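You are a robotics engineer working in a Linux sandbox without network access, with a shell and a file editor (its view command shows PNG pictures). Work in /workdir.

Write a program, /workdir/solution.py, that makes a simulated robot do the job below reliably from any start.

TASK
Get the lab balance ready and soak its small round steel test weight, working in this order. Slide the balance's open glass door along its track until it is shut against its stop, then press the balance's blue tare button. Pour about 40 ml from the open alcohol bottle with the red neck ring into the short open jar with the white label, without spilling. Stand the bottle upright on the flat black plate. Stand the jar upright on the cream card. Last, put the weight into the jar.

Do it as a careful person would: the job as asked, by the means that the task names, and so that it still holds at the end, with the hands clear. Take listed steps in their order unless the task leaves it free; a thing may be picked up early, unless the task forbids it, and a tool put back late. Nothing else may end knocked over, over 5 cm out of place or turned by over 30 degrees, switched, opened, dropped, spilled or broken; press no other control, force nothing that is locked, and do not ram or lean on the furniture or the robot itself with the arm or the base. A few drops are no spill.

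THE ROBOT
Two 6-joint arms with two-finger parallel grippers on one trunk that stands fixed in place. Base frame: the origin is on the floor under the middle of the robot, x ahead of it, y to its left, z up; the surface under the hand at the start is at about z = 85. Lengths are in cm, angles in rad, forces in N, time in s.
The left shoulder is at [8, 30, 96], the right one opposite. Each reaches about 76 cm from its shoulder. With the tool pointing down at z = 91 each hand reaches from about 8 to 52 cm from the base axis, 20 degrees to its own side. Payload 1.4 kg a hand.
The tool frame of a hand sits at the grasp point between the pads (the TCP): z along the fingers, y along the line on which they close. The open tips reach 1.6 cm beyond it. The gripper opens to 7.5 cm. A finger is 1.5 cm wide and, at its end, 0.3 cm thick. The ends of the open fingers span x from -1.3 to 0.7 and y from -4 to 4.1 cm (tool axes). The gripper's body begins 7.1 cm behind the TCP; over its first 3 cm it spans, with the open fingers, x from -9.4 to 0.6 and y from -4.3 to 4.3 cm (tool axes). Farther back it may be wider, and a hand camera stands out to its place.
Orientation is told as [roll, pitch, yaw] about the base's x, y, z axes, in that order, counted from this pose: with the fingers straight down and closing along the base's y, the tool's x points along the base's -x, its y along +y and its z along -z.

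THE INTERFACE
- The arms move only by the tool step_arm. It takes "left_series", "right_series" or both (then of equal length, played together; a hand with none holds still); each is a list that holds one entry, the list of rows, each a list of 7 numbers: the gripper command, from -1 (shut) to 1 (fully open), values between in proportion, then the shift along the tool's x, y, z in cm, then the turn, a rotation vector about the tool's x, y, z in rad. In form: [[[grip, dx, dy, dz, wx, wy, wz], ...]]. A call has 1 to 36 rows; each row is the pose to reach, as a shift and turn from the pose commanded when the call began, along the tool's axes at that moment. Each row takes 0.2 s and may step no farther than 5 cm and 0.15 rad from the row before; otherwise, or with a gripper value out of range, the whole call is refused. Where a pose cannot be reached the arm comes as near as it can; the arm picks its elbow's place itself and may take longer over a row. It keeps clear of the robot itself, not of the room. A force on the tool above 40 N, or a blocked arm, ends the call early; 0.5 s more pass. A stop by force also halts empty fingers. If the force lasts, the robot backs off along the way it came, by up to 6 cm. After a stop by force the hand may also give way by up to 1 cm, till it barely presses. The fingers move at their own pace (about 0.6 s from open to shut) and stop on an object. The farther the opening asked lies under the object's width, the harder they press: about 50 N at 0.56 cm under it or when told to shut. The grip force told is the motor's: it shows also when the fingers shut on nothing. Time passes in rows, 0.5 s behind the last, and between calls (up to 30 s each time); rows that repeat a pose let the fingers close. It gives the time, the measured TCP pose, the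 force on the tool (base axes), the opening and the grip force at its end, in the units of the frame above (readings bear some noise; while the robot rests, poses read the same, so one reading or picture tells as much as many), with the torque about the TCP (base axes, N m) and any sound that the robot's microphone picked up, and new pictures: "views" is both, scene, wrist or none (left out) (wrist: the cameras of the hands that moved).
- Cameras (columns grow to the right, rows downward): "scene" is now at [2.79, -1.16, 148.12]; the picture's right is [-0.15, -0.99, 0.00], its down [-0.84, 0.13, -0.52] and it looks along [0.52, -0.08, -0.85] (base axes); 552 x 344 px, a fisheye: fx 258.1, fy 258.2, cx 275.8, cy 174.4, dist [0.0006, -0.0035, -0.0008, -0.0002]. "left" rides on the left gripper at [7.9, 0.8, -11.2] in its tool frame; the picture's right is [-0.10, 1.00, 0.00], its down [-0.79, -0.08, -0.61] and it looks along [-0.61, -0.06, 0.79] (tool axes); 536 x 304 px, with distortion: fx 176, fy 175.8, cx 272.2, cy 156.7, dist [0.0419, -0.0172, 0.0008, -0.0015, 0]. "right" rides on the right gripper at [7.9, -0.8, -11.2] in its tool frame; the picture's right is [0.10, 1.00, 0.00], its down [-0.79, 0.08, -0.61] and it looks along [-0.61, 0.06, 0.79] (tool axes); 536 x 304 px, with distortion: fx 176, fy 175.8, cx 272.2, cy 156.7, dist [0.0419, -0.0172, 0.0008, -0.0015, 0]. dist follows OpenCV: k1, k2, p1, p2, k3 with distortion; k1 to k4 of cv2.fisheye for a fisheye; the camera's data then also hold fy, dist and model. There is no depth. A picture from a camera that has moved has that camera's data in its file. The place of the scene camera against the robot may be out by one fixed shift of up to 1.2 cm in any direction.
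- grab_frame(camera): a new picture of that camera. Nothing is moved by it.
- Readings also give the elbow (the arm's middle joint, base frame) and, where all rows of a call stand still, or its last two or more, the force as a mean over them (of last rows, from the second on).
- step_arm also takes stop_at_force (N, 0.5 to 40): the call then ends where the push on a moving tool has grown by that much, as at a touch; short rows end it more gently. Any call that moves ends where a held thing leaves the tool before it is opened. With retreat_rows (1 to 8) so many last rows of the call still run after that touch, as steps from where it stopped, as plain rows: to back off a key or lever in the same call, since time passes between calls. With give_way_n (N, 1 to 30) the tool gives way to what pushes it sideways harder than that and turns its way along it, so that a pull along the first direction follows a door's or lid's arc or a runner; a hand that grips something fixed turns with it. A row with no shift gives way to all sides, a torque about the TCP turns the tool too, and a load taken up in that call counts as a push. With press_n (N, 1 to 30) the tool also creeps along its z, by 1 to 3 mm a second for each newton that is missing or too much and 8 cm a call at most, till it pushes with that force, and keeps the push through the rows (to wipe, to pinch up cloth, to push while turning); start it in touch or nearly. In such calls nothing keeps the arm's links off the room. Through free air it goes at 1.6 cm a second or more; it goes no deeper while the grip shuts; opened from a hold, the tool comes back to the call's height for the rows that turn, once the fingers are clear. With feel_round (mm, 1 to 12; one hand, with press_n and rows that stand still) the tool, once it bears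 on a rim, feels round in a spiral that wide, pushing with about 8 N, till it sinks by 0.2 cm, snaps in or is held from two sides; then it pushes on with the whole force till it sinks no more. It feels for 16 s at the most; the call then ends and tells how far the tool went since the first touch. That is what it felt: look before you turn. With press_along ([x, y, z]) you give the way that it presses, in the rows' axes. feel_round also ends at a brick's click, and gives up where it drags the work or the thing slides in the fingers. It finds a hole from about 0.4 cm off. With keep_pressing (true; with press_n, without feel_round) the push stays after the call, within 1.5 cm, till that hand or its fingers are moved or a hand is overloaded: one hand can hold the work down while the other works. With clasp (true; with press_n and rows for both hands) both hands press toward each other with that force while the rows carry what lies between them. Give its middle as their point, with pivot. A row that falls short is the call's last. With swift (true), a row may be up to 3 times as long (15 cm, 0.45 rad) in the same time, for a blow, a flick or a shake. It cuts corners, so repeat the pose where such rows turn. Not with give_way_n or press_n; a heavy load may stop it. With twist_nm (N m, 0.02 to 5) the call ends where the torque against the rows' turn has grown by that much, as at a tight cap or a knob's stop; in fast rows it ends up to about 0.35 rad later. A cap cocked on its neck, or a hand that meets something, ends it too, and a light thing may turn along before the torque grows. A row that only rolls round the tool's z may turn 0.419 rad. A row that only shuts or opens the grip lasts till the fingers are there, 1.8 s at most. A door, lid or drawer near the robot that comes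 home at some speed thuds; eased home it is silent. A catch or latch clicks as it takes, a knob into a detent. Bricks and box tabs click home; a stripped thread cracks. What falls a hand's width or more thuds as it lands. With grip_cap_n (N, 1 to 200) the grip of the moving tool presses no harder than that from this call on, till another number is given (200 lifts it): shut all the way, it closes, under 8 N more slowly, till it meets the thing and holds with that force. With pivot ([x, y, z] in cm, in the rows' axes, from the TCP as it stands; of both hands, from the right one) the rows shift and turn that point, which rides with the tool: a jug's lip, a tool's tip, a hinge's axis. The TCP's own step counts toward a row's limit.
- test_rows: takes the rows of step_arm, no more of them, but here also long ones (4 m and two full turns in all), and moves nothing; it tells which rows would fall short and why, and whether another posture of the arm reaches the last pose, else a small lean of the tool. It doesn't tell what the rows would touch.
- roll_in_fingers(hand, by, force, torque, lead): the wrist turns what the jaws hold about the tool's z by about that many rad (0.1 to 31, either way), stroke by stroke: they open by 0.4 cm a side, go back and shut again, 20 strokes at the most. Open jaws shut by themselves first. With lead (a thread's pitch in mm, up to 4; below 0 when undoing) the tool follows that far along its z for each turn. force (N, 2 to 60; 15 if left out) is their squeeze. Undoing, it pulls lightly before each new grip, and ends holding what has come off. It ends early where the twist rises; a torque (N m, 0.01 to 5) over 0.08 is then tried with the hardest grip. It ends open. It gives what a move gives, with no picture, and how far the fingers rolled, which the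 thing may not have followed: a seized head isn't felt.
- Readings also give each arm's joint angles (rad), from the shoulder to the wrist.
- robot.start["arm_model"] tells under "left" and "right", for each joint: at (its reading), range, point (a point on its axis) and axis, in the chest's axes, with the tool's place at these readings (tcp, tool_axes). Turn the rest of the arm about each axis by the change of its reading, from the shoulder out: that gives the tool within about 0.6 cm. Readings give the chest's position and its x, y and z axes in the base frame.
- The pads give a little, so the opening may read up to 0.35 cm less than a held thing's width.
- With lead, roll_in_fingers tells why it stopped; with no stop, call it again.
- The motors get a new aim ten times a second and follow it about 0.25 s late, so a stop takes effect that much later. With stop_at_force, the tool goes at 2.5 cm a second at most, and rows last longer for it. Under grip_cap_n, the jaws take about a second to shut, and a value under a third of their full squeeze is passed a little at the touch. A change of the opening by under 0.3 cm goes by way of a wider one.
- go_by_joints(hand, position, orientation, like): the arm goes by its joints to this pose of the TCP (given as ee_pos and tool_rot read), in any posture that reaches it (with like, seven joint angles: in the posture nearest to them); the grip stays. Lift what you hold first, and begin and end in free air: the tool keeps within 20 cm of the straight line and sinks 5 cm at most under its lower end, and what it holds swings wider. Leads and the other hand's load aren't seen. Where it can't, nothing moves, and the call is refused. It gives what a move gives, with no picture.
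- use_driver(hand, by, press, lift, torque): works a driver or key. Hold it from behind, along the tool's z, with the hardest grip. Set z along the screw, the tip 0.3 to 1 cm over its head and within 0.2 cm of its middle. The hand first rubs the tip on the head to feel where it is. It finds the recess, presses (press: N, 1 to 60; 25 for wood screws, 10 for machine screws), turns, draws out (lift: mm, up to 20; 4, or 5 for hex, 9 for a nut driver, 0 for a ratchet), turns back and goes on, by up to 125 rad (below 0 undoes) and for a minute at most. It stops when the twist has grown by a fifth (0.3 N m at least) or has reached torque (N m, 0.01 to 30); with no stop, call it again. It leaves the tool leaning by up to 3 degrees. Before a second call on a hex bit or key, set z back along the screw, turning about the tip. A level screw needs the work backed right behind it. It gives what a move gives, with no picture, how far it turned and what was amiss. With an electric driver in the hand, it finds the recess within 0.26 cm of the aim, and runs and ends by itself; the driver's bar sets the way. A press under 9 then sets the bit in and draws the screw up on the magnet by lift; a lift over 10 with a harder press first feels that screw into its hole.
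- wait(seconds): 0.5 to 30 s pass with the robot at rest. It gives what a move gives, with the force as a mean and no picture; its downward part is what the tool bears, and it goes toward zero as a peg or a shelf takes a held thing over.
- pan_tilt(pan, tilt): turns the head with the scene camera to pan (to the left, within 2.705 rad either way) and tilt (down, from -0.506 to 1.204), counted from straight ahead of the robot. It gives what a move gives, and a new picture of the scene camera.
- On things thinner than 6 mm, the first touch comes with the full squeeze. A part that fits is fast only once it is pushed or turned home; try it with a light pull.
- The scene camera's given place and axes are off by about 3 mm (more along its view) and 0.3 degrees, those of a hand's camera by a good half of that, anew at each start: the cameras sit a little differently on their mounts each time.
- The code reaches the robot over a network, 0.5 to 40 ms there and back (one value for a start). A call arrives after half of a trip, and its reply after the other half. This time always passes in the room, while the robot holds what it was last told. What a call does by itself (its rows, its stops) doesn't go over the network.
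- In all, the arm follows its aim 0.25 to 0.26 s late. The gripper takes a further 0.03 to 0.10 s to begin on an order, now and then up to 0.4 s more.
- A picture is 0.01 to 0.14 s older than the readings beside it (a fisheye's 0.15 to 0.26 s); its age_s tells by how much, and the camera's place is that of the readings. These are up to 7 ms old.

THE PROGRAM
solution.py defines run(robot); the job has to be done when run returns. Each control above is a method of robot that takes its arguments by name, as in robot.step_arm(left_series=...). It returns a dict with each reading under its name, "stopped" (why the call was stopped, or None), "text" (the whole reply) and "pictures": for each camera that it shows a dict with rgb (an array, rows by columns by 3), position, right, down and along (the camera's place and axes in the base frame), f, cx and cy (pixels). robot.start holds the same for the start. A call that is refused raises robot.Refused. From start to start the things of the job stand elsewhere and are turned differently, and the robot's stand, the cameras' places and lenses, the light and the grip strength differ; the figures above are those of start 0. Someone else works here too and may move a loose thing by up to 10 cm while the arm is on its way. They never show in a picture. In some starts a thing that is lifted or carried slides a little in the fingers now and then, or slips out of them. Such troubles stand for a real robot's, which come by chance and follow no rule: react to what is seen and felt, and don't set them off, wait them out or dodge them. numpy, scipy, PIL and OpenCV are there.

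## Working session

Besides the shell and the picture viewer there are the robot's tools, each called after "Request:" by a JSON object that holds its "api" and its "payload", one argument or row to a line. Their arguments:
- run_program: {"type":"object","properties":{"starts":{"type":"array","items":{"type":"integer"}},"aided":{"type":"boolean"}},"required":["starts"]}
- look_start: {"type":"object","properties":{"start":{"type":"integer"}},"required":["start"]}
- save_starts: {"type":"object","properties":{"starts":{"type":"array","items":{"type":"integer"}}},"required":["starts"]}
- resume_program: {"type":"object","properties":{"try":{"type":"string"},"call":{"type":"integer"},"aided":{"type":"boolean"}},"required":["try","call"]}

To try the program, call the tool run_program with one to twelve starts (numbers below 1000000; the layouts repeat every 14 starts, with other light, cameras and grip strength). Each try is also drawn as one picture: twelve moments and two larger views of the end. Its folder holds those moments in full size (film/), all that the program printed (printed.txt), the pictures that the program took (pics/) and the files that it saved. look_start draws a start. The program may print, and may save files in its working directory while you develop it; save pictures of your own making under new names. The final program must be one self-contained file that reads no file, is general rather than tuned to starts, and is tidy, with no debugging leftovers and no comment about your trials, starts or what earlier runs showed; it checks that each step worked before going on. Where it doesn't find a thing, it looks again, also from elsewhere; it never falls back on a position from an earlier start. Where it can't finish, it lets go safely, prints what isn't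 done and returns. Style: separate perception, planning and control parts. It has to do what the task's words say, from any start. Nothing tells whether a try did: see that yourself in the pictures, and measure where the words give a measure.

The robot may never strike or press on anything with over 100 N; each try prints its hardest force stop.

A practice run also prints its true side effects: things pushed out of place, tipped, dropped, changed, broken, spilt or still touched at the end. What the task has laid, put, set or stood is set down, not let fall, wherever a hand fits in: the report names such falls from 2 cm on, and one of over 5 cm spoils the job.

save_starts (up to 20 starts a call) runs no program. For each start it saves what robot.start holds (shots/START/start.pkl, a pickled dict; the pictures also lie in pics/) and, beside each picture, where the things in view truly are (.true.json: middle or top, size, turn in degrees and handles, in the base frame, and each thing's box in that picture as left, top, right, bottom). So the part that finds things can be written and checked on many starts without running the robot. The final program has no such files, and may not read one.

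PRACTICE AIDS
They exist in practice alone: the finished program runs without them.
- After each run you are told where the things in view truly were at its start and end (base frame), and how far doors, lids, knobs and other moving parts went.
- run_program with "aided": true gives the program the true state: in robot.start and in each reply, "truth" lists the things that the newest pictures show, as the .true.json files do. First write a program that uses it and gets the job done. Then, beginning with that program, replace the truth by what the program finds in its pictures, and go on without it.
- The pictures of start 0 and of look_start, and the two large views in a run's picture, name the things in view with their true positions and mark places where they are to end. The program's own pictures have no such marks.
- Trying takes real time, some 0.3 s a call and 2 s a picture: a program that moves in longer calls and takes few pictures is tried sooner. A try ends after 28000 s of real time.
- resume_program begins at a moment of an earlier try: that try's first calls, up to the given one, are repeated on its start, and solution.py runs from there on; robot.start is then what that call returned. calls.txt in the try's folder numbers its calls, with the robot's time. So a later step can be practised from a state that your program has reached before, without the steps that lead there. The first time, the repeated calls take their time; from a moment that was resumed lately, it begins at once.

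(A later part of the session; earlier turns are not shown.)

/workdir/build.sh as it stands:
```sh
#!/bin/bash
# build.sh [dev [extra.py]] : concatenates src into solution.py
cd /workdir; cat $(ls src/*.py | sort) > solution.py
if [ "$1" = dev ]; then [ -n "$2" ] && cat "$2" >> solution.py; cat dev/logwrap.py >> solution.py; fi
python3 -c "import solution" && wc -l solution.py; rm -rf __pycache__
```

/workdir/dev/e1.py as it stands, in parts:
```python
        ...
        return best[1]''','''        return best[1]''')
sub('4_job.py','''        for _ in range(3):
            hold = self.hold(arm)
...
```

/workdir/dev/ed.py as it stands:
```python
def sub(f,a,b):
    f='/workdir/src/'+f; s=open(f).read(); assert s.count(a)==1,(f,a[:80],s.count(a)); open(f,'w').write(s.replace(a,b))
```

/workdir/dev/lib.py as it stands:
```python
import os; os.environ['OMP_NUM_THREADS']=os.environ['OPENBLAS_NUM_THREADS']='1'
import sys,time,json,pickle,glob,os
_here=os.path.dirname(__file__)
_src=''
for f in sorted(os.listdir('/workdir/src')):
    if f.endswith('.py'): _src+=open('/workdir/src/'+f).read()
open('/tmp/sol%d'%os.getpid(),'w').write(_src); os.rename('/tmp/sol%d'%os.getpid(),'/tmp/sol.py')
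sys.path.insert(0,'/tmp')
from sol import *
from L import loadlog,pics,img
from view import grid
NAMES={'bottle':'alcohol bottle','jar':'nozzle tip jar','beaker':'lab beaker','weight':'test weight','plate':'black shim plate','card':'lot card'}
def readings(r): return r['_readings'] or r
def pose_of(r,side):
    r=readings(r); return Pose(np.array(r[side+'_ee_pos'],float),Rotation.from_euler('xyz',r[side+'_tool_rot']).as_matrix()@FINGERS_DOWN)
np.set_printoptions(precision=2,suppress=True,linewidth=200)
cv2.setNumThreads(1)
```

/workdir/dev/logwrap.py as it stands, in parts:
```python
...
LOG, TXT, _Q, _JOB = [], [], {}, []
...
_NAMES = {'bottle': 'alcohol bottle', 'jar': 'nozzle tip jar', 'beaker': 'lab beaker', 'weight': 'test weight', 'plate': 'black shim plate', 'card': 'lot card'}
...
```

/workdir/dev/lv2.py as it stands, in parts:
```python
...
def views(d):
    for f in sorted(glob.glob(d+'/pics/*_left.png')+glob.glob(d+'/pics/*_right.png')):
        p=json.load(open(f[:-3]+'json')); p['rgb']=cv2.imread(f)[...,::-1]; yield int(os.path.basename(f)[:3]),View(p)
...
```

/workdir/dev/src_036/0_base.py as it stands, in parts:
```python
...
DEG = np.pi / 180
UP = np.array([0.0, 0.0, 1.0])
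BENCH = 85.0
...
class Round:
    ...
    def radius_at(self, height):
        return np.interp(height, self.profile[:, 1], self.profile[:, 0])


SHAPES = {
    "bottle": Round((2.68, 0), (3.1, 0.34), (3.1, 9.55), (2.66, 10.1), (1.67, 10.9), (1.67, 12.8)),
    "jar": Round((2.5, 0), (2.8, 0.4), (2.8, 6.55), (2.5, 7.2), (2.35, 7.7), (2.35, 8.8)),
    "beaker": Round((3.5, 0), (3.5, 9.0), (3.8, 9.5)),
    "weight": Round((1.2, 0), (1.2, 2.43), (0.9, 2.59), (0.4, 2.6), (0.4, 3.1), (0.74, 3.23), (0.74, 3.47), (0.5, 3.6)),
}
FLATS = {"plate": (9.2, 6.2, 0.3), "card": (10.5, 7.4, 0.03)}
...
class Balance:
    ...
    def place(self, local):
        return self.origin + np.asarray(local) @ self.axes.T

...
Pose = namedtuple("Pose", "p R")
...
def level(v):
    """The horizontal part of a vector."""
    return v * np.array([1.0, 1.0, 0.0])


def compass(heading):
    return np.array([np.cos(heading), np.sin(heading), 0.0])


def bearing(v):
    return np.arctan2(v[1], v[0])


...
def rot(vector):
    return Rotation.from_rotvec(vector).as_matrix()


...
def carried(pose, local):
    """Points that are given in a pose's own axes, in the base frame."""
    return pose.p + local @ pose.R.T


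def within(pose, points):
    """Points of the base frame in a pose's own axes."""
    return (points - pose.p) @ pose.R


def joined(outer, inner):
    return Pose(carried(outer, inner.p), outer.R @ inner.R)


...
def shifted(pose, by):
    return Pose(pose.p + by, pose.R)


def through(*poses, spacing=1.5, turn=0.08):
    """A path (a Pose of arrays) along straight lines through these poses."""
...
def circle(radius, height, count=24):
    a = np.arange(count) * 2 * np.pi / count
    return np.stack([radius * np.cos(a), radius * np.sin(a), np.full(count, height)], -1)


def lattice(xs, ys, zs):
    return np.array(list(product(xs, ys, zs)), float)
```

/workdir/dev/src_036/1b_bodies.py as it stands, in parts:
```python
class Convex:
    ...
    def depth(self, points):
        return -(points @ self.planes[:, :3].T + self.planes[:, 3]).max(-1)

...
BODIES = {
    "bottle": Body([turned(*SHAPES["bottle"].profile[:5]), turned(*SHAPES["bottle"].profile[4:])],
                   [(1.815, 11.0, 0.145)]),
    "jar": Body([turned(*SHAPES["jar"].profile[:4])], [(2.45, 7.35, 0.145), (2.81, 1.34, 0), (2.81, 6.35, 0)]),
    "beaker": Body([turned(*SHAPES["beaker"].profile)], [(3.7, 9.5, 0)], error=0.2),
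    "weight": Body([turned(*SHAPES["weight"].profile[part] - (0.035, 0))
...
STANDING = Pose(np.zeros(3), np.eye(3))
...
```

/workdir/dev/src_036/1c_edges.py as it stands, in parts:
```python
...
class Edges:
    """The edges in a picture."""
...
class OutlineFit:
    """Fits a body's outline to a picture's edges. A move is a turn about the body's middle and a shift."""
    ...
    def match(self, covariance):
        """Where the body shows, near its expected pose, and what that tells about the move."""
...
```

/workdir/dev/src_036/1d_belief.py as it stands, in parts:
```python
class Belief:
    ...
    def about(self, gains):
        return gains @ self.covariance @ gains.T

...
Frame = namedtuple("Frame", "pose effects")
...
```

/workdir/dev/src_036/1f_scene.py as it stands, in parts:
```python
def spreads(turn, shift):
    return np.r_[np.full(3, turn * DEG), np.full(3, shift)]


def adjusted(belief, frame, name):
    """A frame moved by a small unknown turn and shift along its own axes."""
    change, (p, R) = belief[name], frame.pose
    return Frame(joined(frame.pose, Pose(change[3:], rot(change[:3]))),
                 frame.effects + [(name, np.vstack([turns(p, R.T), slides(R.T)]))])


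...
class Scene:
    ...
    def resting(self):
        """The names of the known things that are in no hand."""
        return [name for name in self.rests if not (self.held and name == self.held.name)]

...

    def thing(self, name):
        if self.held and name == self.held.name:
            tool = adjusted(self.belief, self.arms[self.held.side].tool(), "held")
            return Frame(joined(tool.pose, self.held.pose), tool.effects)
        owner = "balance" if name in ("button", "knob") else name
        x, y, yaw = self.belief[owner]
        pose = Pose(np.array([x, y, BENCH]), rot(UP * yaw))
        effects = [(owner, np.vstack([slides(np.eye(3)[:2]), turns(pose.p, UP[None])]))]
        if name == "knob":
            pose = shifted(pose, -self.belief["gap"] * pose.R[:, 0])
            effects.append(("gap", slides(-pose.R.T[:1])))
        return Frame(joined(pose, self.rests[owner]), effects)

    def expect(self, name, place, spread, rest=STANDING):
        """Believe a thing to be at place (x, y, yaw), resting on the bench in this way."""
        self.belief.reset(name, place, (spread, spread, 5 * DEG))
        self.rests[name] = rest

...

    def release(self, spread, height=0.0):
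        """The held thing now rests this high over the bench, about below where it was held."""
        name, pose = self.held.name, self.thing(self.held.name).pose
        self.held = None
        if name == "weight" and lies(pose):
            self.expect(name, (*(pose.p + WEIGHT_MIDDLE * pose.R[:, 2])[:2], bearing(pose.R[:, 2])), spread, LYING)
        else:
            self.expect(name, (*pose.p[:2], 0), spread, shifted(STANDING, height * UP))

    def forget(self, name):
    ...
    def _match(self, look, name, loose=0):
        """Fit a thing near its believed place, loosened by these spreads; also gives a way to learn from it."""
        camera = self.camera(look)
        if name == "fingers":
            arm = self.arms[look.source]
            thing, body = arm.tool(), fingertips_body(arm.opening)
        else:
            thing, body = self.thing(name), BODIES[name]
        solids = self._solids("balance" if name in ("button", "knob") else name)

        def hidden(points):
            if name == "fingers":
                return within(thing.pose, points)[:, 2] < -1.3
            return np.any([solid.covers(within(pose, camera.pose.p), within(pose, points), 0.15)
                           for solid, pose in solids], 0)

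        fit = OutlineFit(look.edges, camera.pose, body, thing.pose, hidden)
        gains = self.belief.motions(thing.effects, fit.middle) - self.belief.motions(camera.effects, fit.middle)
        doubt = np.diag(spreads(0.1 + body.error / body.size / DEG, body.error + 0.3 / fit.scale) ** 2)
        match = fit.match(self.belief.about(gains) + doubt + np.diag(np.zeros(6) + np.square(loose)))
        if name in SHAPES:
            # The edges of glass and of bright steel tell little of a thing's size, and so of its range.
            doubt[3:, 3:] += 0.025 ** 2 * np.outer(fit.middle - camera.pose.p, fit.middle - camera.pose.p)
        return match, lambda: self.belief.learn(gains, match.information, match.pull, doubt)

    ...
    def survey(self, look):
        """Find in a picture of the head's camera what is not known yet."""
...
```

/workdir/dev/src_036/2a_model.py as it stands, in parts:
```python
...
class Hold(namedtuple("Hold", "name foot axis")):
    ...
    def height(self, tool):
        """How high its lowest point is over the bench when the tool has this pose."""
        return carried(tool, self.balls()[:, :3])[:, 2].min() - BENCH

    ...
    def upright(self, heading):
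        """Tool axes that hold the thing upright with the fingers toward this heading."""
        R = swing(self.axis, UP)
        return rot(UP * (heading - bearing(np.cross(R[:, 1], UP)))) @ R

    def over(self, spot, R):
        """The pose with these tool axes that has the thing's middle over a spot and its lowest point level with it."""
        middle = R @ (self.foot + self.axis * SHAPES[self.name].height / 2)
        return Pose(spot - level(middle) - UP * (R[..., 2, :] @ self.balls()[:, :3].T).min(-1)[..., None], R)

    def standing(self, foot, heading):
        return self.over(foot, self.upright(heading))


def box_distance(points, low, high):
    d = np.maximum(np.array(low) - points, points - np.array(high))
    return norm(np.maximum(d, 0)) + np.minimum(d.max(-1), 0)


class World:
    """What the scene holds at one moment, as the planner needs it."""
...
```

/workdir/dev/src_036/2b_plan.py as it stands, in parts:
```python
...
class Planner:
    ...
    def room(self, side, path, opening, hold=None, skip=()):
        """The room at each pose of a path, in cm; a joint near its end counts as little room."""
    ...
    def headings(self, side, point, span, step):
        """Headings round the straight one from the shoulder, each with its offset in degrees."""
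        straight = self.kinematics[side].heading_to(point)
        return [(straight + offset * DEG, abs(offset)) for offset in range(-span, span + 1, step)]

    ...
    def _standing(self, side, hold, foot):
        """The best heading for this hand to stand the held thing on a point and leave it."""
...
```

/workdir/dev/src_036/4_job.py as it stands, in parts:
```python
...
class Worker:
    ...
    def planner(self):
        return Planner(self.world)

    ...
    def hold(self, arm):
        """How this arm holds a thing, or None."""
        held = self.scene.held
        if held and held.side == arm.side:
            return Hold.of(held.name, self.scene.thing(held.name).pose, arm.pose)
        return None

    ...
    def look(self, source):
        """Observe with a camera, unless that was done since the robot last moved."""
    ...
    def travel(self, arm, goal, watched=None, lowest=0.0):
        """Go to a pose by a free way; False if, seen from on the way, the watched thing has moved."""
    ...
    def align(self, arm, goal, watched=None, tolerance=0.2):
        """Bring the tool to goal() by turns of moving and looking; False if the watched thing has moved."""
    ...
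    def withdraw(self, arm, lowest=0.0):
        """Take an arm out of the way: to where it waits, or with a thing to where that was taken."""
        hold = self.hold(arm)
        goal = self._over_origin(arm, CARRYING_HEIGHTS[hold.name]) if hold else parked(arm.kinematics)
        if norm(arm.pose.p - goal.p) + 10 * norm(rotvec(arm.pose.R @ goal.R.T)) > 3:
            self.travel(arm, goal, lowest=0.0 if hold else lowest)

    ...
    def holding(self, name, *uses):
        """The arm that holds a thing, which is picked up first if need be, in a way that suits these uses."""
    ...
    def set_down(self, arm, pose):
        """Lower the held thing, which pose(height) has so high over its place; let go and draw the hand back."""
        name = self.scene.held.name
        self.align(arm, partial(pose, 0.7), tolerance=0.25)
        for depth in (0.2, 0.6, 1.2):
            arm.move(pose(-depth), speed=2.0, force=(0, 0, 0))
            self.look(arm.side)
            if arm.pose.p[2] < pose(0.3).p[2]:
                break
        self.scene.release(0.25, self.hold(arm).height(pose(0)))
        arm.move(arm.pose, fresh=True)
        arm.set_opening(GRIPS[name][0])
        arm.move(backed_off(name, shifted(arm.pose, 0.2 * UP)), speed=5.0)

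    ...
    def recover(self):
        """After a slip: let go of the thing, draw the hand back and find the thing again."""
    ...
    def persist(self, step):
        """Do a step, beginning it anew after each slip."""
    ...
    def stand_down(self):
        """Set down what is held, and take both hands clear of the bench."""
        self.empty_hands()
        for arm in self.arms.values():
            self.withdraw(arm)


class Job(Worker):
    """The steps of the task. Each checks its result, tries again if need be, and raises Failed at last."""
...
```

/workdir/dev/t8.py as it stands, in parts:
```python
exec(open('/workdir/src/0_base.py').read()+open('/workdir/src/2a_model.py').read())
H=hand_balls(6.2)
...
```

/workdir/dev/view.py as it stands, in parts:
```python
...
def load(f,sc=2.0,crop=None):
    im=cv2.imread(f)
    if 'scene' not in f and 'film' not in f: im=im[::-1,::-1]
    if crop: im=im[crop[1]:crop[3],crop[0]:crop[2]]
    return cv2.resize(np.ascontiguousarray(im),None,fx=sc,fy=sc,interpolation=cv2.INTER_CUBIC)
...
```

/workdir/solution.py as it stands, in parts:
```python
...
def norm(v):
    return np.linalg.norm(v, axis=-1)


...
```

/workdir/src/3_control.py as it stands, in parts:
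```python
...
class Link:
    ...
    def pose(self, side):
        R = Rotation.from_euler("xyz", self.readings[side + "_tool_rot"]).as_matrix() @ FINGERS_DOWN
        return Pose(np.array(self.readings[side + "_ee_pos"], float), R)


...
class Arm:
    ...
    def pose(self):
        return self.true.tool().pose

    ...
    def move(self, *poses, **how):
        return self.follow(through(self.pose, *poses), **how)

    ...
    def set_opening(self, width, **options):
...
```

View /tmp/v.png

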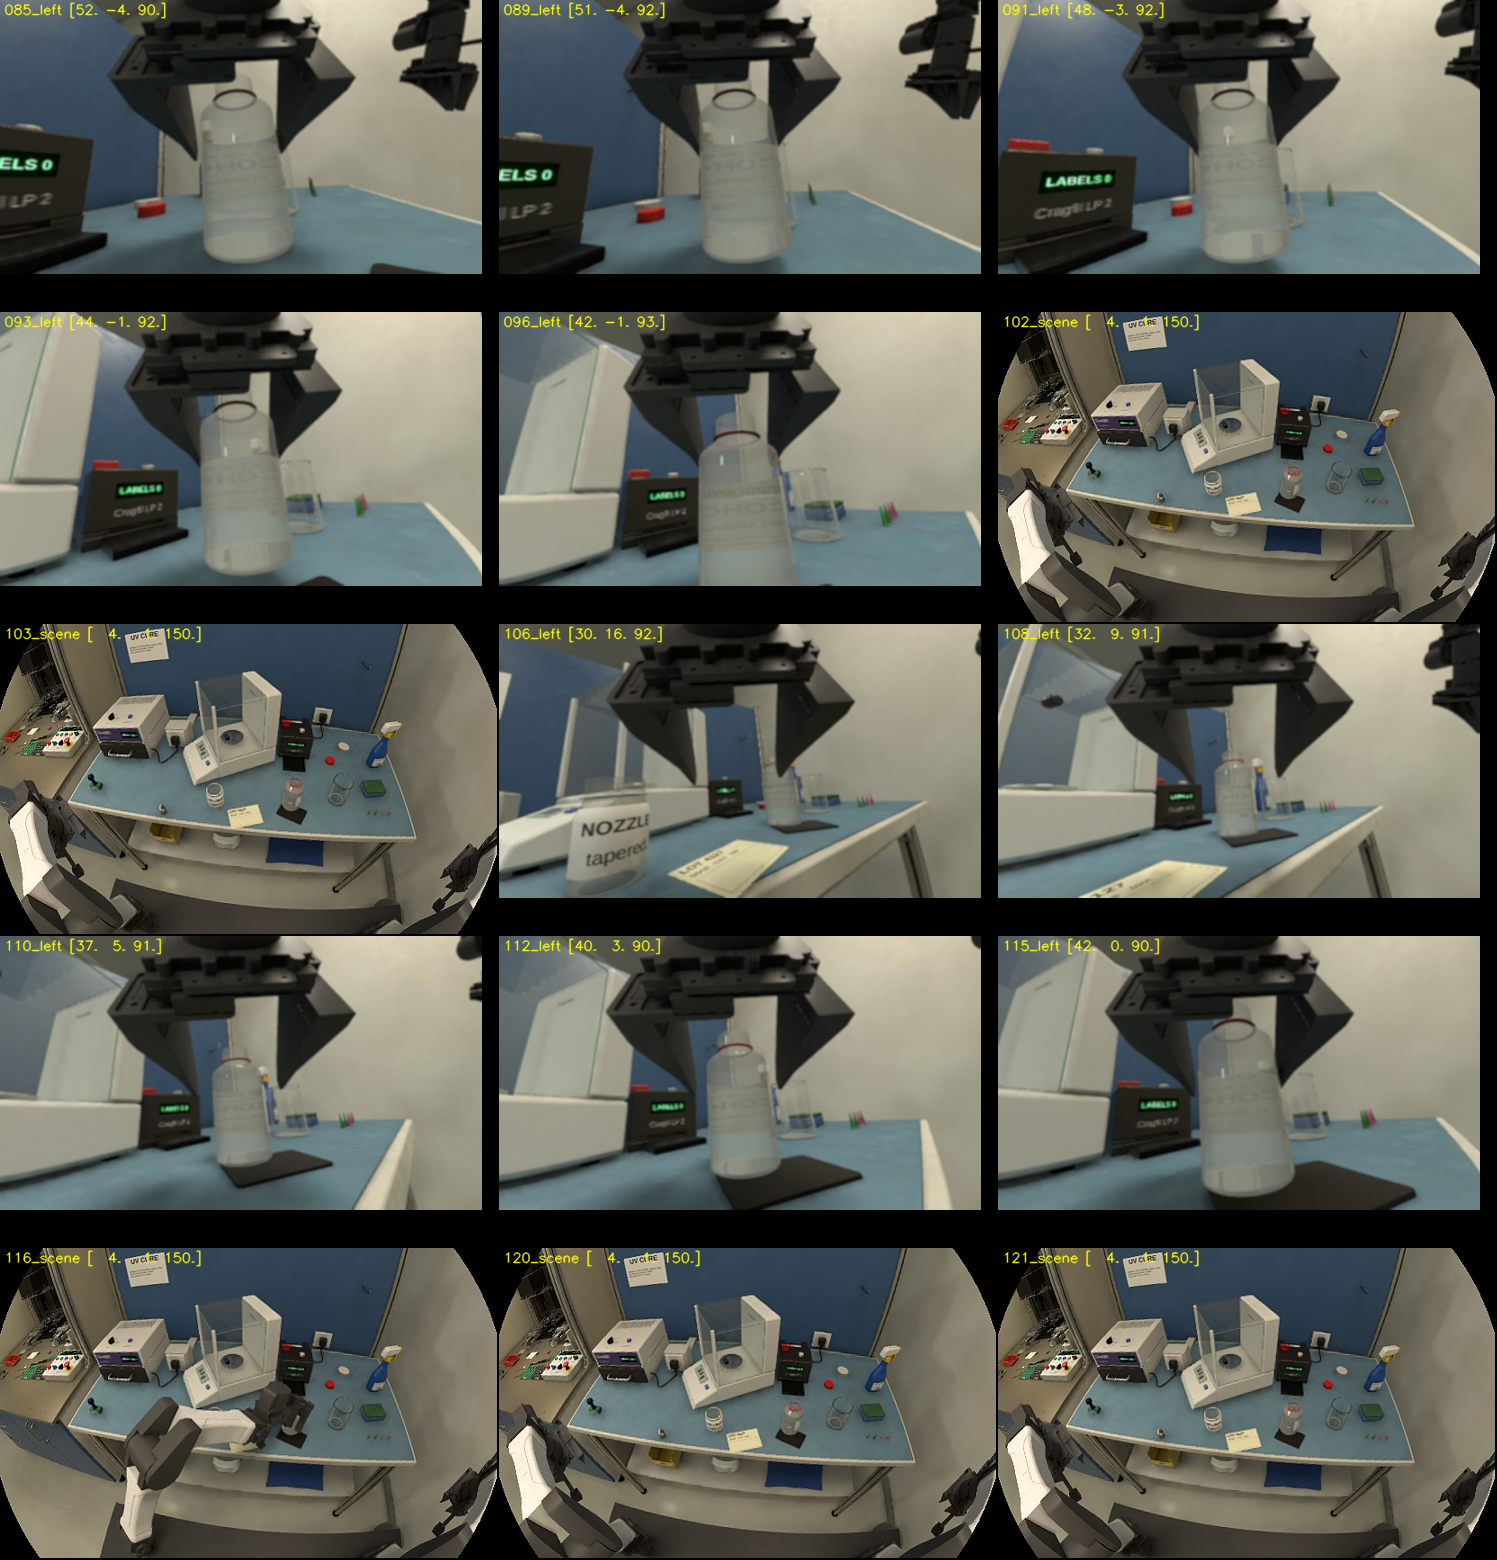

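```bash
cd /workdir/dev && export MALLOC_TRIM_THRESHOLD_=1000000000 MALLOC_MMAP_THRESHOLD_=1000000000 && cat x_topple.py x_slide.py x_fetch.py; cat > /tmp/t.py <<'EOF'
import sys; sys.path.insert(0,'/workdir/dev')
from lv2 import *
for i,v in views('/workdir/runs/036_start154'):
    if i in (83,85,110,112,115,130,132,147,152):
        foot=np.array([51.6,-8,85.3]) if i>100 else np.array([58,-15,85.]) 
        m=OutlineFit(Edges(v),v.pose,BODIES['bottle'],Pose(foot,np.eye(3)),lambda p:np.zeros(len(p),bool)).match(np.diag(spreads(2.5,1.0)**2))
        print(i,'%.2f'%m.quality,m.pose.p.round(2),(m.pose.R[:2,2]/DEG).round(1))
EOF
python3 /tmp/t.py
```

```text
def run(robot):
    job = Job(robot); job.survey()
    try:
        for phi in (90, 0, -130, 180):
            try:
                arm = job.holding("weight")
                hold, pl = job.hold(arm), job.planner
                spots = pl.world.free_spots("weight")
                spot = spots[norm(spots - arm.kinematics.base).argmin()]
                straight, opts = arm.kinematics.heading_to(spot), []
                for (h, off), d in product(pl.headings(arm.side, spot, 90, 15), range(-90, 91, 10)):
                    R = rot(np.cross(UP, compass(straight + (phi + d) * DEG)) * 50 * DEG) @ hold.upright(h)
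                    pose = hold.over(spot + 0.3 * UP, R)
                    if pl.room(arm.side, through(pose, shifted(pose, 3 * UP)), 5.0, skip=("weight",)).min() > 0.8:
                        opts.append((abs(d) + off / 10, d, R))
                _, d, R = min(opts, key=lambda o: o[0])
                print("topple toward", round(straight / DEG + phi + d))
                job.origin = Pose(spot, R); job.withdraw(arm)
                arm.move(hold.over(spot + 0.4 * UP, R), speed=3.0); arm.set_opening(6.0)
                job.recover()
            except Dropped:
                job.recover()
        job.soak()
    finally:
        job.stand_down()


_carry0 = Worker._carry
_SLID = set()
def _cy(self, arm, path):
    """lets the bottle and the jar slide once, unknown to the program"""
    hold = self.hold(arm)
    if hold.name != "weight" and hold.name not in _SLID:
        _SLID.add(hold.name)
        z, back = self.scene.thing(hold.name).pose.p[2] - BENCH, arm.pose
        arm.move(shifted(arm.pose, (0.3 - z) * UP), speed=3.0)
        arm.set_opening(WIDTHS[hold.name] + 0.7)
        arm.move(shifted(arm.pose, (2.0 + 0.7 * (int(arm.pose.p[0]) % 2)) * UP), speed=3.0)
        arm.set_opening(0)
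        print("slid", hold.name, arm.opening)
    return _carry0(self, arm, path)
Worker._carry = _cy


_take = Planner.take
_N = {}
def _t(self, name, uses):
    """forces a fetch before each thing's first proper take"""
    if list(uses) == [Planner.fetching]:
        g = _take(self, name, uses); print('fetch', name, g and g.side); _N[name] = 1; return g
    if name not in _N and list(uses) != [Planner.righting]: return None
    return _take(self, name, uses)
Planner.take = _t
83 0.58 [ 56.08 -16.63  85.9 ] [-2.2  0. ]
85 0.39 [ 55.59 -15.96  85.48] [-0.4  0.3]
110 0.65 [51.46 -8.34 86.34] [-1.6 -1.2]
112 0.68 [51.46 -8.47 86.27] [-2.1 -0.9]
115 0.59 [51.43 -8.52 86.19] [-2.3 -0.8]
130 0.70 [51.46 -8.46 86.28] [-2.  -0.8]
132 0.63 [51.45 -8.47 86.16] [-2.4 -0.9]
147 0.68 [51.44 -8.46 86.25] [-2.  -0.9]
152 0.43 [50.48 -7.99 85.73] [ 0.4 -1.2]
```

```bash
cd /workdir && ./build.sh dev
```

```text
2557 solution.py
```

Request:
{"api": "run_program", "payload": {
  "starts": [154],
  "aided": true
}}

```text
start 154: the program ran to its end; ended at 433 s after 231 calls; force stops 0; side effects: none; picture: runs/037_start154/film.png
truly, at the start (base frame, cm): lab balance side door middle [70.1, 0.9, 104.2], slid to 10.8 (shut 0.0, open 10.8); alcohol bottle middle [55.9, -15.9, 91.4], turned 14.0 degrees; nozzle tip jar middle [49.6, 17.3, 89.4], turned -38.0 degrees; black shim plate middle [48.3, -8.5, 85.1], turned -114.0 degrees; lot card middle [45.3, 6.9, 85.0], turned -70.0 degrees; test weight middle [43.1, 34.9, 86.8], turned 108.0 degrees; lab beaker middle [56.0, -25.0, 89.7], turned -90.0 degrees; nozzle tip middle [50.0, -46.0, 86.5], turned -90.0 degrees; sponge middle [61.0, -41.0, 86.6]; curing box cord middle [70.8, 44.4, 85.8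]; lid middle [75.0, -25.0, 85.8], turned -90.0 degrees; curing box plug middle [75.8, 40.0, 90.2], turned -90.0 degrees; balance pan middle [73.6, 15.2, 94.3], turned -150.0 degrees; lab balance middle [72.3, 17.5, 100.5], turned -150.0 degrees; degreaser spray bottle middle [77.0, -47.0, 96.2], turned 110.0 degrees; pre-inked stamp middle [50.0, 70.0, 88.7], turned -90.0 degrees
truly, at the end (base frame, cm): lab balance side door middle [64.7, 10.2, 104.2], slid to 0.0 (shut 0.0, open 10.8); lab balance tare button middle [62.4, 22.6, 91.1], slid to -0.0 (shut 0.0, open 0.2); alcohol bottle middle [48.6, -8.5, 91.7], turned 38.0 degrees; nozzle tip jar middle [45.2, 7.0, 89.4], turned -52.0 degrees; black shim plate middle [48.3, -8.5, 85.1], turned -114.0 degrees; lot card middle [45.3, 6.9, 85.0], turned -70.0 degrees; test weight middle [45.9, 7.3, 87.2], turned 91.0 degrees; nozzle tip middle [50.0, -46.0, 86.5], turned -90.0 degrees; nozzle tip middle [50.0, -43.0, 86.5], turned -90.0 degrees; nozzle tip middle [50.0, -40.0, 86.5], turned -90.0 degrees; nozzle tip middle [50.0, -37.0, 86.5], turned -90.0 degrees; pre-inked stamp middle [50.0, 70.0, 88.7], turned -90.0 degrees
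truly, parts that move: lab balance side door slides from 0 (shut) to 108 (open) mm: 108 at the start, -0 to 108 on the way, 0 at the end; white print button slides from 0 (shut) to 4 (open) mm: -0 at the start, -0 to -0 on the way, -0 at the end; printer power switch turns from 0 (shut) to 90 (open) degrees: 90 at the start, 90 to 90 on the way, 90 at the end; lab balance tare button slides from 0 (shut) to 2 (open) mm: -0 at the start, -0 to 2 on the way, -0 at the end; purple start button slides from 0 (shut) to 4 (open) mm: -0 at the start, -0 to -0 on the way, -0 at the end; curing box drawer slides from 0 (shut) to 160 (open) mm: 0 at the start, 0 to 0 on the way, 0 at the end
 30 !! shut_door/_push_door:2251 None ['heard: thud']
118   POUR (True, array([49.65, 17.31, 85.  ])) 2.06 28.76 73.76 2.3 tilt 81.22
190   find weight scene True [42.97 34.92 85.  ] [47.53 29.4  85.  ] 0.0 [0.78 1.  ]
193   INSPECT False [47.52 29.31  0.61] [([47.5, 29.3, 86.8], 123.0, 0)]
calls 231 pics 88 cpu 148
```

```bash
cd /workdir; grep -n "" runs/037_start154/log.txt | sed -n 32,75p | cut -c1-210
```

```text
32: 52   align True [-0.02 -0.05  0.05] [-0.11 -0.05 -0.08]
33: 53 !! tare/_press_button:2287 None ['heard: click']
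34: 56   press True
35: 57 pour/confirm S car+91 pla+92 jar+76 wei+84 bot+74 bal+91 bea+75 but+85 kno+80 | car[ 0.  -0.1] pla[ 0.2 -0.1] bot[ 0.1 -0.1] jar[ 0.2 -0. ] wei[ 0. -0.]
36: 57   TAKE bottle left 4.28 head -66.64 lean 68.0
37: 61 pour/holding/travel/confirm L fin+95 pla+91 bot+58 bal?91 bea+79 | d 0.29 0.2 | pla[ 0.2 -0.1] bot[ 0.  -0.1]
38: 63 pour/holding/travel/confirm L fin+95 bot+62 bea+78 | d 0.13 0.1 | bot[ 0.  -0.1]
39: 66 pour/holding/_grip:2140/align/confirm L fin+95 pla+95 bot+61 bea+67 | d 0.12 0.1 | pla[ 0.1 -0.1] bot[ 0.  -0.1]
40: 66   align True [ 0.12 -0.02 -0.02] [ 0.32 -0.19 -0.05]
41: 70 pour/holding/_grip:2143/align/confirm L fin+95 pla+95 bot+77 bea?70 | d 0.10 0.0 | pla[ 0.1 -0.1] bot[ 0.  -0.1]
42: 74 pour/holding/_grip:2143/align/confirm L fin+96 pla+91 bot+72 bea+62 | d 0.13 0.0 | pla[ 0.1 -0.1] bot[ 0.1 -0.1]
43: 78 pour/holding/_grip:2143/align/confirm L fin+95 pla+96 bot+75 bea+66 | d 0.06 0.0 | pla[ 0.1 -0.1] bot[ 0.1 -0.1]
44: 78   align True [ 0.03 -0.07  0.07] [ 0.12 -0.21  0.05]
45: 81 pour/holding/_grip:2143/align/confirm L fin+81 bot+80 bea?65 | d 0.08 0.0 | bot[ 0.  -0.1]
46: 81   align True [ 0.1  -0.02 -0.14] [ 0.16  0.04 -0.21]
47: 84 pour/holding/_grip:2148 L bot+80 bea?82 | d 0.00 0.0 | tilt 1.1 z 1.53 true 2 err [ 0.07 -0.06  0.23] | 
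48: 86 pour/travel/_carry L bot+78 bea+77 | d 0.06 0.0 | tilt 0.9 z 2.32 true 1 err [-0.   -0.11  0.22] | 
49: 88 pour/travel/_carry L bot+78 bal?80 bea+73 | d 0.05 0.1 | tilt 1.0 z 2.08 true 1 err [ 0.03 -0.03  0.18] | 
50: 90 pour/travel/confirm L bot+75 pla?96 bal+88 bea+73 | d 0.09 0.1 | tilt 0.8 z 2.16 true 1 err [-0.   -0.06  0.16] | 
51: 91 pour/travel/confirm S car+76 pla+96 jar?57 bal+90 bea+74 but+92 kno+79 | tilt 0.8 z 2.17 true 1 err [-0.01 -0.06  0.17] | car[ 0. -0.] pla[ 0.1 -0.1]
52: 91   find jar scene False [49.77 17.26 85.  ]   [0.58 0.18]
53: 93 pour/travel/_carry L bot+77 pla+98 bal+84 bea!41 kno+88 | d 0.11 0.1 | tilt 1.1 z 2.02 true 1 err [-0.01  0.01  0.12] | pla[ 0.1 -0.1]
54: 95 pour/travel/_carry L bot+79 pla+97 bal+81 bea+51 kno+83 | d 0.07 0.1 | tilt 1.0 z 1.94 true 1 err [-0.09 -0.02  0.14] | pla[ 0.1 -0.1]
55: 97 pour/travel/confirm L bot+79 pla+95 jar+67 bal+90 bea+50 | d 0.18 0.1 | tilt 1.0 z 2.02 true 1 err [-0.01 -0.05  0.02] | pla[ 0.1 -0. ] jar[ 0.1 -0. ]
56: 99 pour/travel/_carry L bot+80 jar+60 bal?78 | d 0.08 0.1 | tilt 0.4 z 2.26 true 0 err [0.09 0.19 0.06] | jar[0.1 0. ]
57:102 pour/_pour_out:2331/align/confirm L bot+69 car?97 jar+66 wei+71 bal?92 | d 0.04 0.1 | tilt 0.1 z 2.21 true 0 err [-0.06 -0.02  0.11] | jar[0.1 0. ] wei[-0. -0.]
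58:102   align True [ 0.03 -0.01  0.01] [0.09 0.03 0.12]
59:104 pour/_pour_out:2331/align/confirm L bot+68 car?95 jar+49 wei+80 bal?96 | d 0.10 0.1 | tilt 34.7 z 5.97 true 35 err [0.08 0.08 0.04] | jar[0.1 0. ] wei[-0.  0.]
60:104   align True [ 0.08  0.04 -0.16] [ 0.26 -0.32  0.27]
61:106 pour/_pour_out:2331/align/confirm L bot+70 car+99 jar+59 wei+77 bal?96 | d 0.13 0.1 | tilt 54.9 z 7.73 true 55 err [-0.04  0.06  0.01] | car[0.1 0. ] jar[0.1 0. ] wei[-0.  0.]
62:106   align True [-0.01  0.03 -0.05] [ 0.02 -0.14 -0.08]
63:109 pour/_pour_out:2331/align/confirm L bot+61 car+96 jar?66 wei+80 bal?95 | d 0.10 0.1 | tilt 71.2 z 8.92 true 71 err [-0.11  0.12 -0.02] | car[0.1 0. ] wei[-0. -0.]
64:110 pour/_pour_out:2331/align/confirm S car+84 pla+90 jar?74 bal+88 bea+75 but?29 kno+81 | tilt 71.2 z 8.92 true 71 err [-0.12  0.11 -0.02] | car[0.1 0. ] pla[ 0.1 -0. ]
65:110   find jar scene False [49.66 17.32 85.  ]   [0.75 0.19]
66:110   align True [ 0.02  0.05 -0.07] [-0.26 -0.02 -0.18]
67:112 pour/_pour_out:2336 L bot+54 car+96 jar?59 wei+98 bal+86 | d 0.07 0.1 | tilt 77.5 z 9.73 true 78 err [-0.04  0.09  0.02] | car[0. 0.] wei[-0. -0.]
68:114 pour/_pour_out:2336 L bot+65 car+96 jar?65 bal+95 | d 0.06 0.0 | tilt 80.6 z 10.42 true 81 err [-0.11  0.07 -0.04] | car[0. 0.]
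69:116 pour/_pour_out:2336 L bot+58 car+98 jar?59 bal+94 kno+99 | d 0.05 0.0 | tilt 81.2 z 10.57 true 81 err [-0.05  0.07 -0.05] | car[0. 0.]
70:118 pour/_pour_out:2339 L bot+63 car+95 jar?67 bal+94 kno+98 | d 0.01 0.0 | tilt 81.2 z 10.56 true 81 err [-0.05  0.07 -0.07] | car[0. 0.]
71:118   POUR (True, array([49.65, 17.31, 85.  ])) 2.06 28.76 73.76 2.3 tilt 81.22
72:120 stand:2351/confirm S pla+94 jar+80 bal+92 bea+75 but+92 kno+81 | tilt 0.9 z 2.27 true 1 err [-0.13 -0.01  0.07] | pla[ 0.1 -0. ] jar[0.1 0. ]
73:122 stand:2366/travel/_carry L bot+81 pla?98 jar+64 bal+82 | d 0.11 0.0 | tilt 0.5 z 2.25 true 1 err [0.12 0.19 0.15] | jar[0.1 0. ]
74:124 stand:2366/travel/_carry L bot+78 pla+92 jar+61 bal+85 bea+57 | d 0.04 0.0 | tilt 0.8 z 2.36 true 1 err [-0.06  0.    0.16] | pla[ 0.1 -0. ] jar[0.1 0. ]
75:126 stand:2366/travel/confirm L bot+76 pla+97 bal+77 bea!40 kno+88 | d 0.16 0.1 | tilt 0.3 z 2.00 true 1 err [0.   0.07 0.2 ] | pla[ 0.1 -0. ]
```

```bash
cd /workdir && export MALLOC_TRIM_THRESHOLD_=1000000000 MALLOC_MMAP_THRESHOLD_=1000000000 && for d in runs/03[246]_*; do echo -n "$(basename $d) pt$(grep -c pan_tilt $d/calls.txt) w$(grep -c wait $d/calls.txt) n$(wc -l < $d/calls.txt) | "; done; echo; python3 - <<'EOF'
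import pickle,glob,os,numpy as np
for d in sorted(glob.glob('/workdir/runs/0*')):
    if not os.path.exists(d+'/log.pkl') or d[14:17] in ('008','009') or d[14:17]<'010': continue
    src=open(d+'/solution.py').read()
    if 'topple toward' in src or '_SLID' in src: continue
    L=pickle.load(open(d+'/log.pkl','rb'))
    ev=L[0][1].get('events')
    if not ev: continue
    take=None
    for i,side,name,args,kw in ev:
        if name=='take': take=(i,args[0][1],args[1][1])
        if name=='release' and args[0][1]==1.5 and take:
            j,s,n=take
            P=np.array([L[k][1][s+'_ee_pos'] for k in range(j,i+1) if s+'_ee_pos' in L[k][1]])
            T=[L[k][1]['time'] for k in range(j,i+1) if 'time' in L[k][1]]
            print(d[14:],n,'calls',j,i,'path %.0f'%np.linalg.norm(np.diff(P,axis=0),axis=1).sum(),'t %.0f'%(T[-1]-T[0]),'dz %.1f'%(P[-1,2]-P[0,2]),'open %.1f'%[L[k][1][s+'_opening'] for k in range(j,i+1) if s+'_opening' in L[k][1]][-1],L[i][0][-50:])
EOF
```

```text
032_start123 pt2 w1 n264 | 032_start124 pt2 w1 n281 | 032_start126 pt2 w1 n276 | 032_start127 pt4 w1 n267 | 032_start128 pt3 w1 n283 | 032_start129 pt2 w1 n271 | 032_start130 pt3 w1 n243 | 032_start131 pt2 w1 n224 | 032_start132 pt2 w1 n249 | 032_start133 pt2 w1 n246 | 032_start134 pt2 w1 n274 | 032_start135 pt2 w1 n241 | 034_start137 pt3 w1 n241 | 034_start138 pt2 w1 n284 | 034_start139 pt4 w1 n223 | 034_start140 pt7 w2 n253 | 034_start141 pt2 w1 n256 | 034_start142 pt2 w1 n281 | 034_start143 pt2 w1 n255 | 034_start144 pt3 w1 n232 | 034_start145 pt4 w1 n256 | 034_start146 pt2 w1 n246 | 034_start147 pt2 w1 n261 | 034_start148 pt2 w1 n264 | 036_start149 pt2 w1 n204 | 036_start151 pt3 w1 n255 | 036_start152 pt2 w1 n256 | 036_start153 pt2 w1 n202 | 036_start154 pt12 w0 n235 | 036_start155 pt2 w1 n224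 | 036_start156 pt3 w1 n265 | 036_start157 pt2 w1 n225 | 036_start158 pt2 w1 n230 | 036_start159 pt2 w1 n244 | 036_start160 pt2 w1 n232 | 036_start161 pt2 w1 n223 | 
014_start11 bottle calls 57 61 path 22 t 9 dz 3.5 open 0.0 pour/travel
014_start11 weight calls 190 194 path 8 t 6 dz 2.9 open 0.0 soak/_dip:2080/travel
020_start14 weight calls 149 155 path 19 t 9 dz 2.7 open 0.0 soak/_dip:2238/travel
021_start27 weight calls 139 140 path 3 t 2 dz 2.6 open 0.0 soak/holding/_grip:2020
028_start101 bottle calls 76 80 path 13 t 9 dz 3.6 open 0.0 pour/travel
031_start110 jar calls 187 195 path 13 t 11 dz 2.8 open 5.1 stand:2298/travel/confirm
031_start113 jar calls 173 178 path 10 t 8 dz 3.1 open 4.6 stand:2298/travel/_carry
031_start120 jar calls 198 202 path 7 t 6 dz 2.5 open 5.3 stand:2298/travel/_carry
031_start121 jar calls 186 194 path 12 t 12 dz 2.6 open 5.3 stand:2298/travel/_carry
035_start109 weight calls 212 216 path 15 t 8 dz 2.0 open 0.0 soak/_dip:2383/travel/_carry
035_start117 bottle calls 78 80 path 4 t 3 dz 4.2 open 3.7 pour/holding/_grip:2138
035_start118 jar calls 150 152 path 2 t 2 dz 2.1 open 5.4 stand:2344/holding/_grip:2138
035_start118 jar calls 173 181 path 13 t 12 dz 2.7 open 5.1 stand:2354/travel/_carry
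```

```bash
cd /workdir && export MALLOC_TRIM_THRESHOLD_=1000000000 MALLOC_MMAP_THRESHOLD_=1000000000 && cat > /tmp/e4.py <<'EOF'
import sys; sys.path.insert(0,'/workdir/dev')
from ed import sub
sub('1f_scene.py','''    def thing(self, name):
        if self.held and name == self.held.name:
            tool = adjusted(self.belief, self.arms[self.held.side].tool(), "held")
            return Frame(joined(tool.pose, self.held.pose), tool.effects)
        owner = "balance" if name in ("button", "knob") else name
        x, y, yaw = self.belief[owner]
        pose = Pose(np.array([x, y, BENCH]), rot(UP * yaw))
''','''    def _on_plate(self, name):
        """1 for a round thing that rests on the plate, 0 for any other, and between for one that leans on its edge."""
        if name not in SHAPES or name not in self.resting() or "plate" not in self.rests:
            return 0.0
        local = within(self.thing("plate").pose, self.belief[name])[:2]
        beyond = norm(np.maximum(abs(local) - np.array(FLATS["plate"][:2]) / 2 + 0.4, 0))
        return np.interp(beyond, SHAPES[name].radius * np.array([0, 0.9, 1.2]), (1, 0.5, 0))

    def thing(self, name):
        if self.held and name == self.held.name:
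            tool = adjusted(self.belief, self.arms[self.held.side].tool(), "held")
            return Frame(joined(tool.pose, self.held.pose), tool.effects)
        owner = "balance" if name in ("button", "knob") else name
        x, y, yaw = self.belief[owner]
        pose = Pose(np.array([x, y, BENCH + self._on_plate(name) * FLATS["plate"][2]]), rot(UP * yaw))
''')
sub('1f_scene.py','''    def release(self, spread, height=0.0):
        """The held thing now rests this high over the bench, about below where it was held."""
''','''    def release(self, spread):
        """The held thing now rests about below where it was held."""
''')
sub('1f_scene.py','''            self.expect(name, (*pose.p[:2], 0), spread, shifted(STANDING, height * UP))
''','''            self.expect(name, (*pose.p[:2], 0), spread)
''')
sub('1f_scene.py','''        match = fit.match(self.belief.about(gains) + doubt''','''        if 0 < self._on_plate(name) < 1:
            doubt += np.diag(np.square([3.5 * DEG, 3.5 * DEG, 0, 0, 0, 0.1]))
        match = fit.match(self.belief.about(gains) + doubt''')
sub('4_job.py','''        self.scene.release(0.25, self.hold(arm).height(pose(0)))
''','''        self.scene.release(0.25)
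''')
EOF
python3 /tmp/e4.py; ./build.sh; sed -n 1,30p dev/lib.py | head -12
```

```text
2457 solution.py
import os; os.environ['OMP_NUM_THREADS']=os.environ['OPENBLAS_NUM_THREADS']='1'
import sys,time,json,pickle,glob,os
_here=os.path.dirname(__file__)
_src=''
for f in sorted(os.listdir('/workdir/src')):
    if f.endswith('.py'): _src+=open('/workdir/src/'+f).read()
open('/tmp/sol%d'%os.getpid(),'w').write(_src); os.rename('/tmp/sol%d'%os.getpid(),'/tmp/sol.py')
sys.path.insert(0,'/tmp')
from sol import *
from L import loadlog,pics,img
from view import grid
NAMES={'bottle':'alcohol bottle','jar':'nozzle tip jar','beaker':'lab beaker','weight':'test weight','plate':'black shim plate','card':'lot card'}
```

```bash
cd /workdir && export MALLOC_TRIM_THRESHOLD_=1000000000 MALLOC_MMAP_THRESHOLD_=1000000000 && cat > /tmp/e5.py <<'EOF'
import sys; sys.path.insert(0,'/workdir/dev')
from ed import sub
sub('1f_scene.py','''        local = within(self.thing("plate").pose, self.belief[name])[:2]
        beyond = norm(np.maximum(abs(local) - np.array(FLATS["plate"][:2]) / 2 + 0.4, 0))
        return np.interp(beyond, SHAPES[name].radius * np.array([0, 0.9, 1.2]), (1, 0.5, 0))
''','''        local, foot = within(self.thing("plate").pose, level(self.belief[name])), SHAPES[name].radius_at(0)
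        half = np.array(FLATS["plate"][:2]) / 2
        return np.interp(box_distance(local[:2], -half, half), (-0.4, foot - 0.2, foot + 0.3), (1, 0.5, 0))
''')
a='''def box_distance(points, low, high):
    d = np.maximum(np.array(low) - points, points - np.array(high))
    return norm(np.maximum(d, 0)) + np.minimum(d.max(-1), 0)


'''
sub('2a_model.py',a,'')
sub('0_base.py','def lattice(',a+'def lattice(')
EOF
python3 /tmp/e5.py; cat > dev/x_edge.py <<'EOF'


def run(robot):
    """stages: the bottle let go on the plate's edge, the weight toppled on the card by the jar"""
    job = Job(robot); job.survey(); rng = np.random.default_rng(int(abs(job.place("bottle")[0]) * 1000))
    def truth(name):
        return [(t['centre'], t['tilt']) for t in LOG[-1][1].get('truth', []) if t['name'] == _NAMES[name]]
    def edge(d):
        arm = job.holding("bottle")
        plate, half = job.scene.thing("plate").pose, np.array(FLATS["plate"][:2]) / 2
        for _ in range(40):
            k, s = rng.integers(2), rng.choice((-1, 1)); local = np.r_[rng.uniform(-0.7, 0.7, 2) * half, 0]; local[k] = s * (half[k] + d)
            foot = carried(plate, local)
            plan = job.scene.bench.depth(foot) > 6 and job.planner._standing(arm.side, job.hold(arm), foot)
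            if plan and plan.score > 1.2: break
        else:
            print('no edge spot'); return
        pose = lambda h: job.hold(arm).standing(foot + h * UP, plan.heading)
        job.travel(arm, pose(2.2)); job.align(arm, partial(pose, 0.8), tolerance=0.3)
        arm.set_opening(7.5); job.recover(); job.look("scene")
        print('edge', round(d, 1), truth('bottle'), job.place('bottle').round(1))
    def topple():
        arm = job.holding("weight")
        hold, pl, jar, opts = job.hold(arm), job.planner, job.place("jar"), []
        r = rng.uniform(5.5, 7.5)
        for spot in jar + circle(r, 0, 12):
            if job.scene.bench.depth(spot) < 5: continue
            card = box_distance(within(job.scene.thing("card").pose, spot)[:2], -np.array([5.25, 3.7]), np.array([5.25, 3.7]))
            for (h, off), d in product(pl.headings(arm.side, spot, 60, 30), range(-60, 61, 30)):
                R = rot(np.cross(UP, compass(bearing(jar - spot) + d * DEG)) * 50 * DEG) @ hold.upright(h)
                pose = hold.over(spot + 0.3 * UP, R)
                if pl.room(arm.side, through(pose, shifted(pose, 3 * UP)), 4.0, skip=("weight",)).min() > 0.8:
                    opts.append((abs(d) / 30 + off / 60 + card + rng.uniform(0, 1.5), spot, R))
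        if not opts:
            print('no topple spot'); return
        _, spot, R = min(opts, key=lambda o: o[0])
        job.origin = Pose(spot, R); job.withdraw(arm)
        arm.move(hold.over(spot + 0.6 * UP, R), speed=3.0); arm.set_opening(4.0)
        try: job.recover()
        finally: job.look("scene"); print('toppled', truth('weight'), 'jar', truth('jar'), job.place('weight').round(1))
    try:
        for step in (partial(edge, rng.uniform(-2, -0.2)), partial(edge, rng.uniform(0.2, 2.4)), job.pour, partial(job.stand, "bottle"),
                     partial(job.stand, "jar"), topple, job.soak, job.review):
            job.persist(step)
    except Failed as f:
        print("FAILED", f)
    finally:
        job.stand_down()
EOF
./build.sh dev dev/x_edge.py
```

```text
2615 solution.py
```

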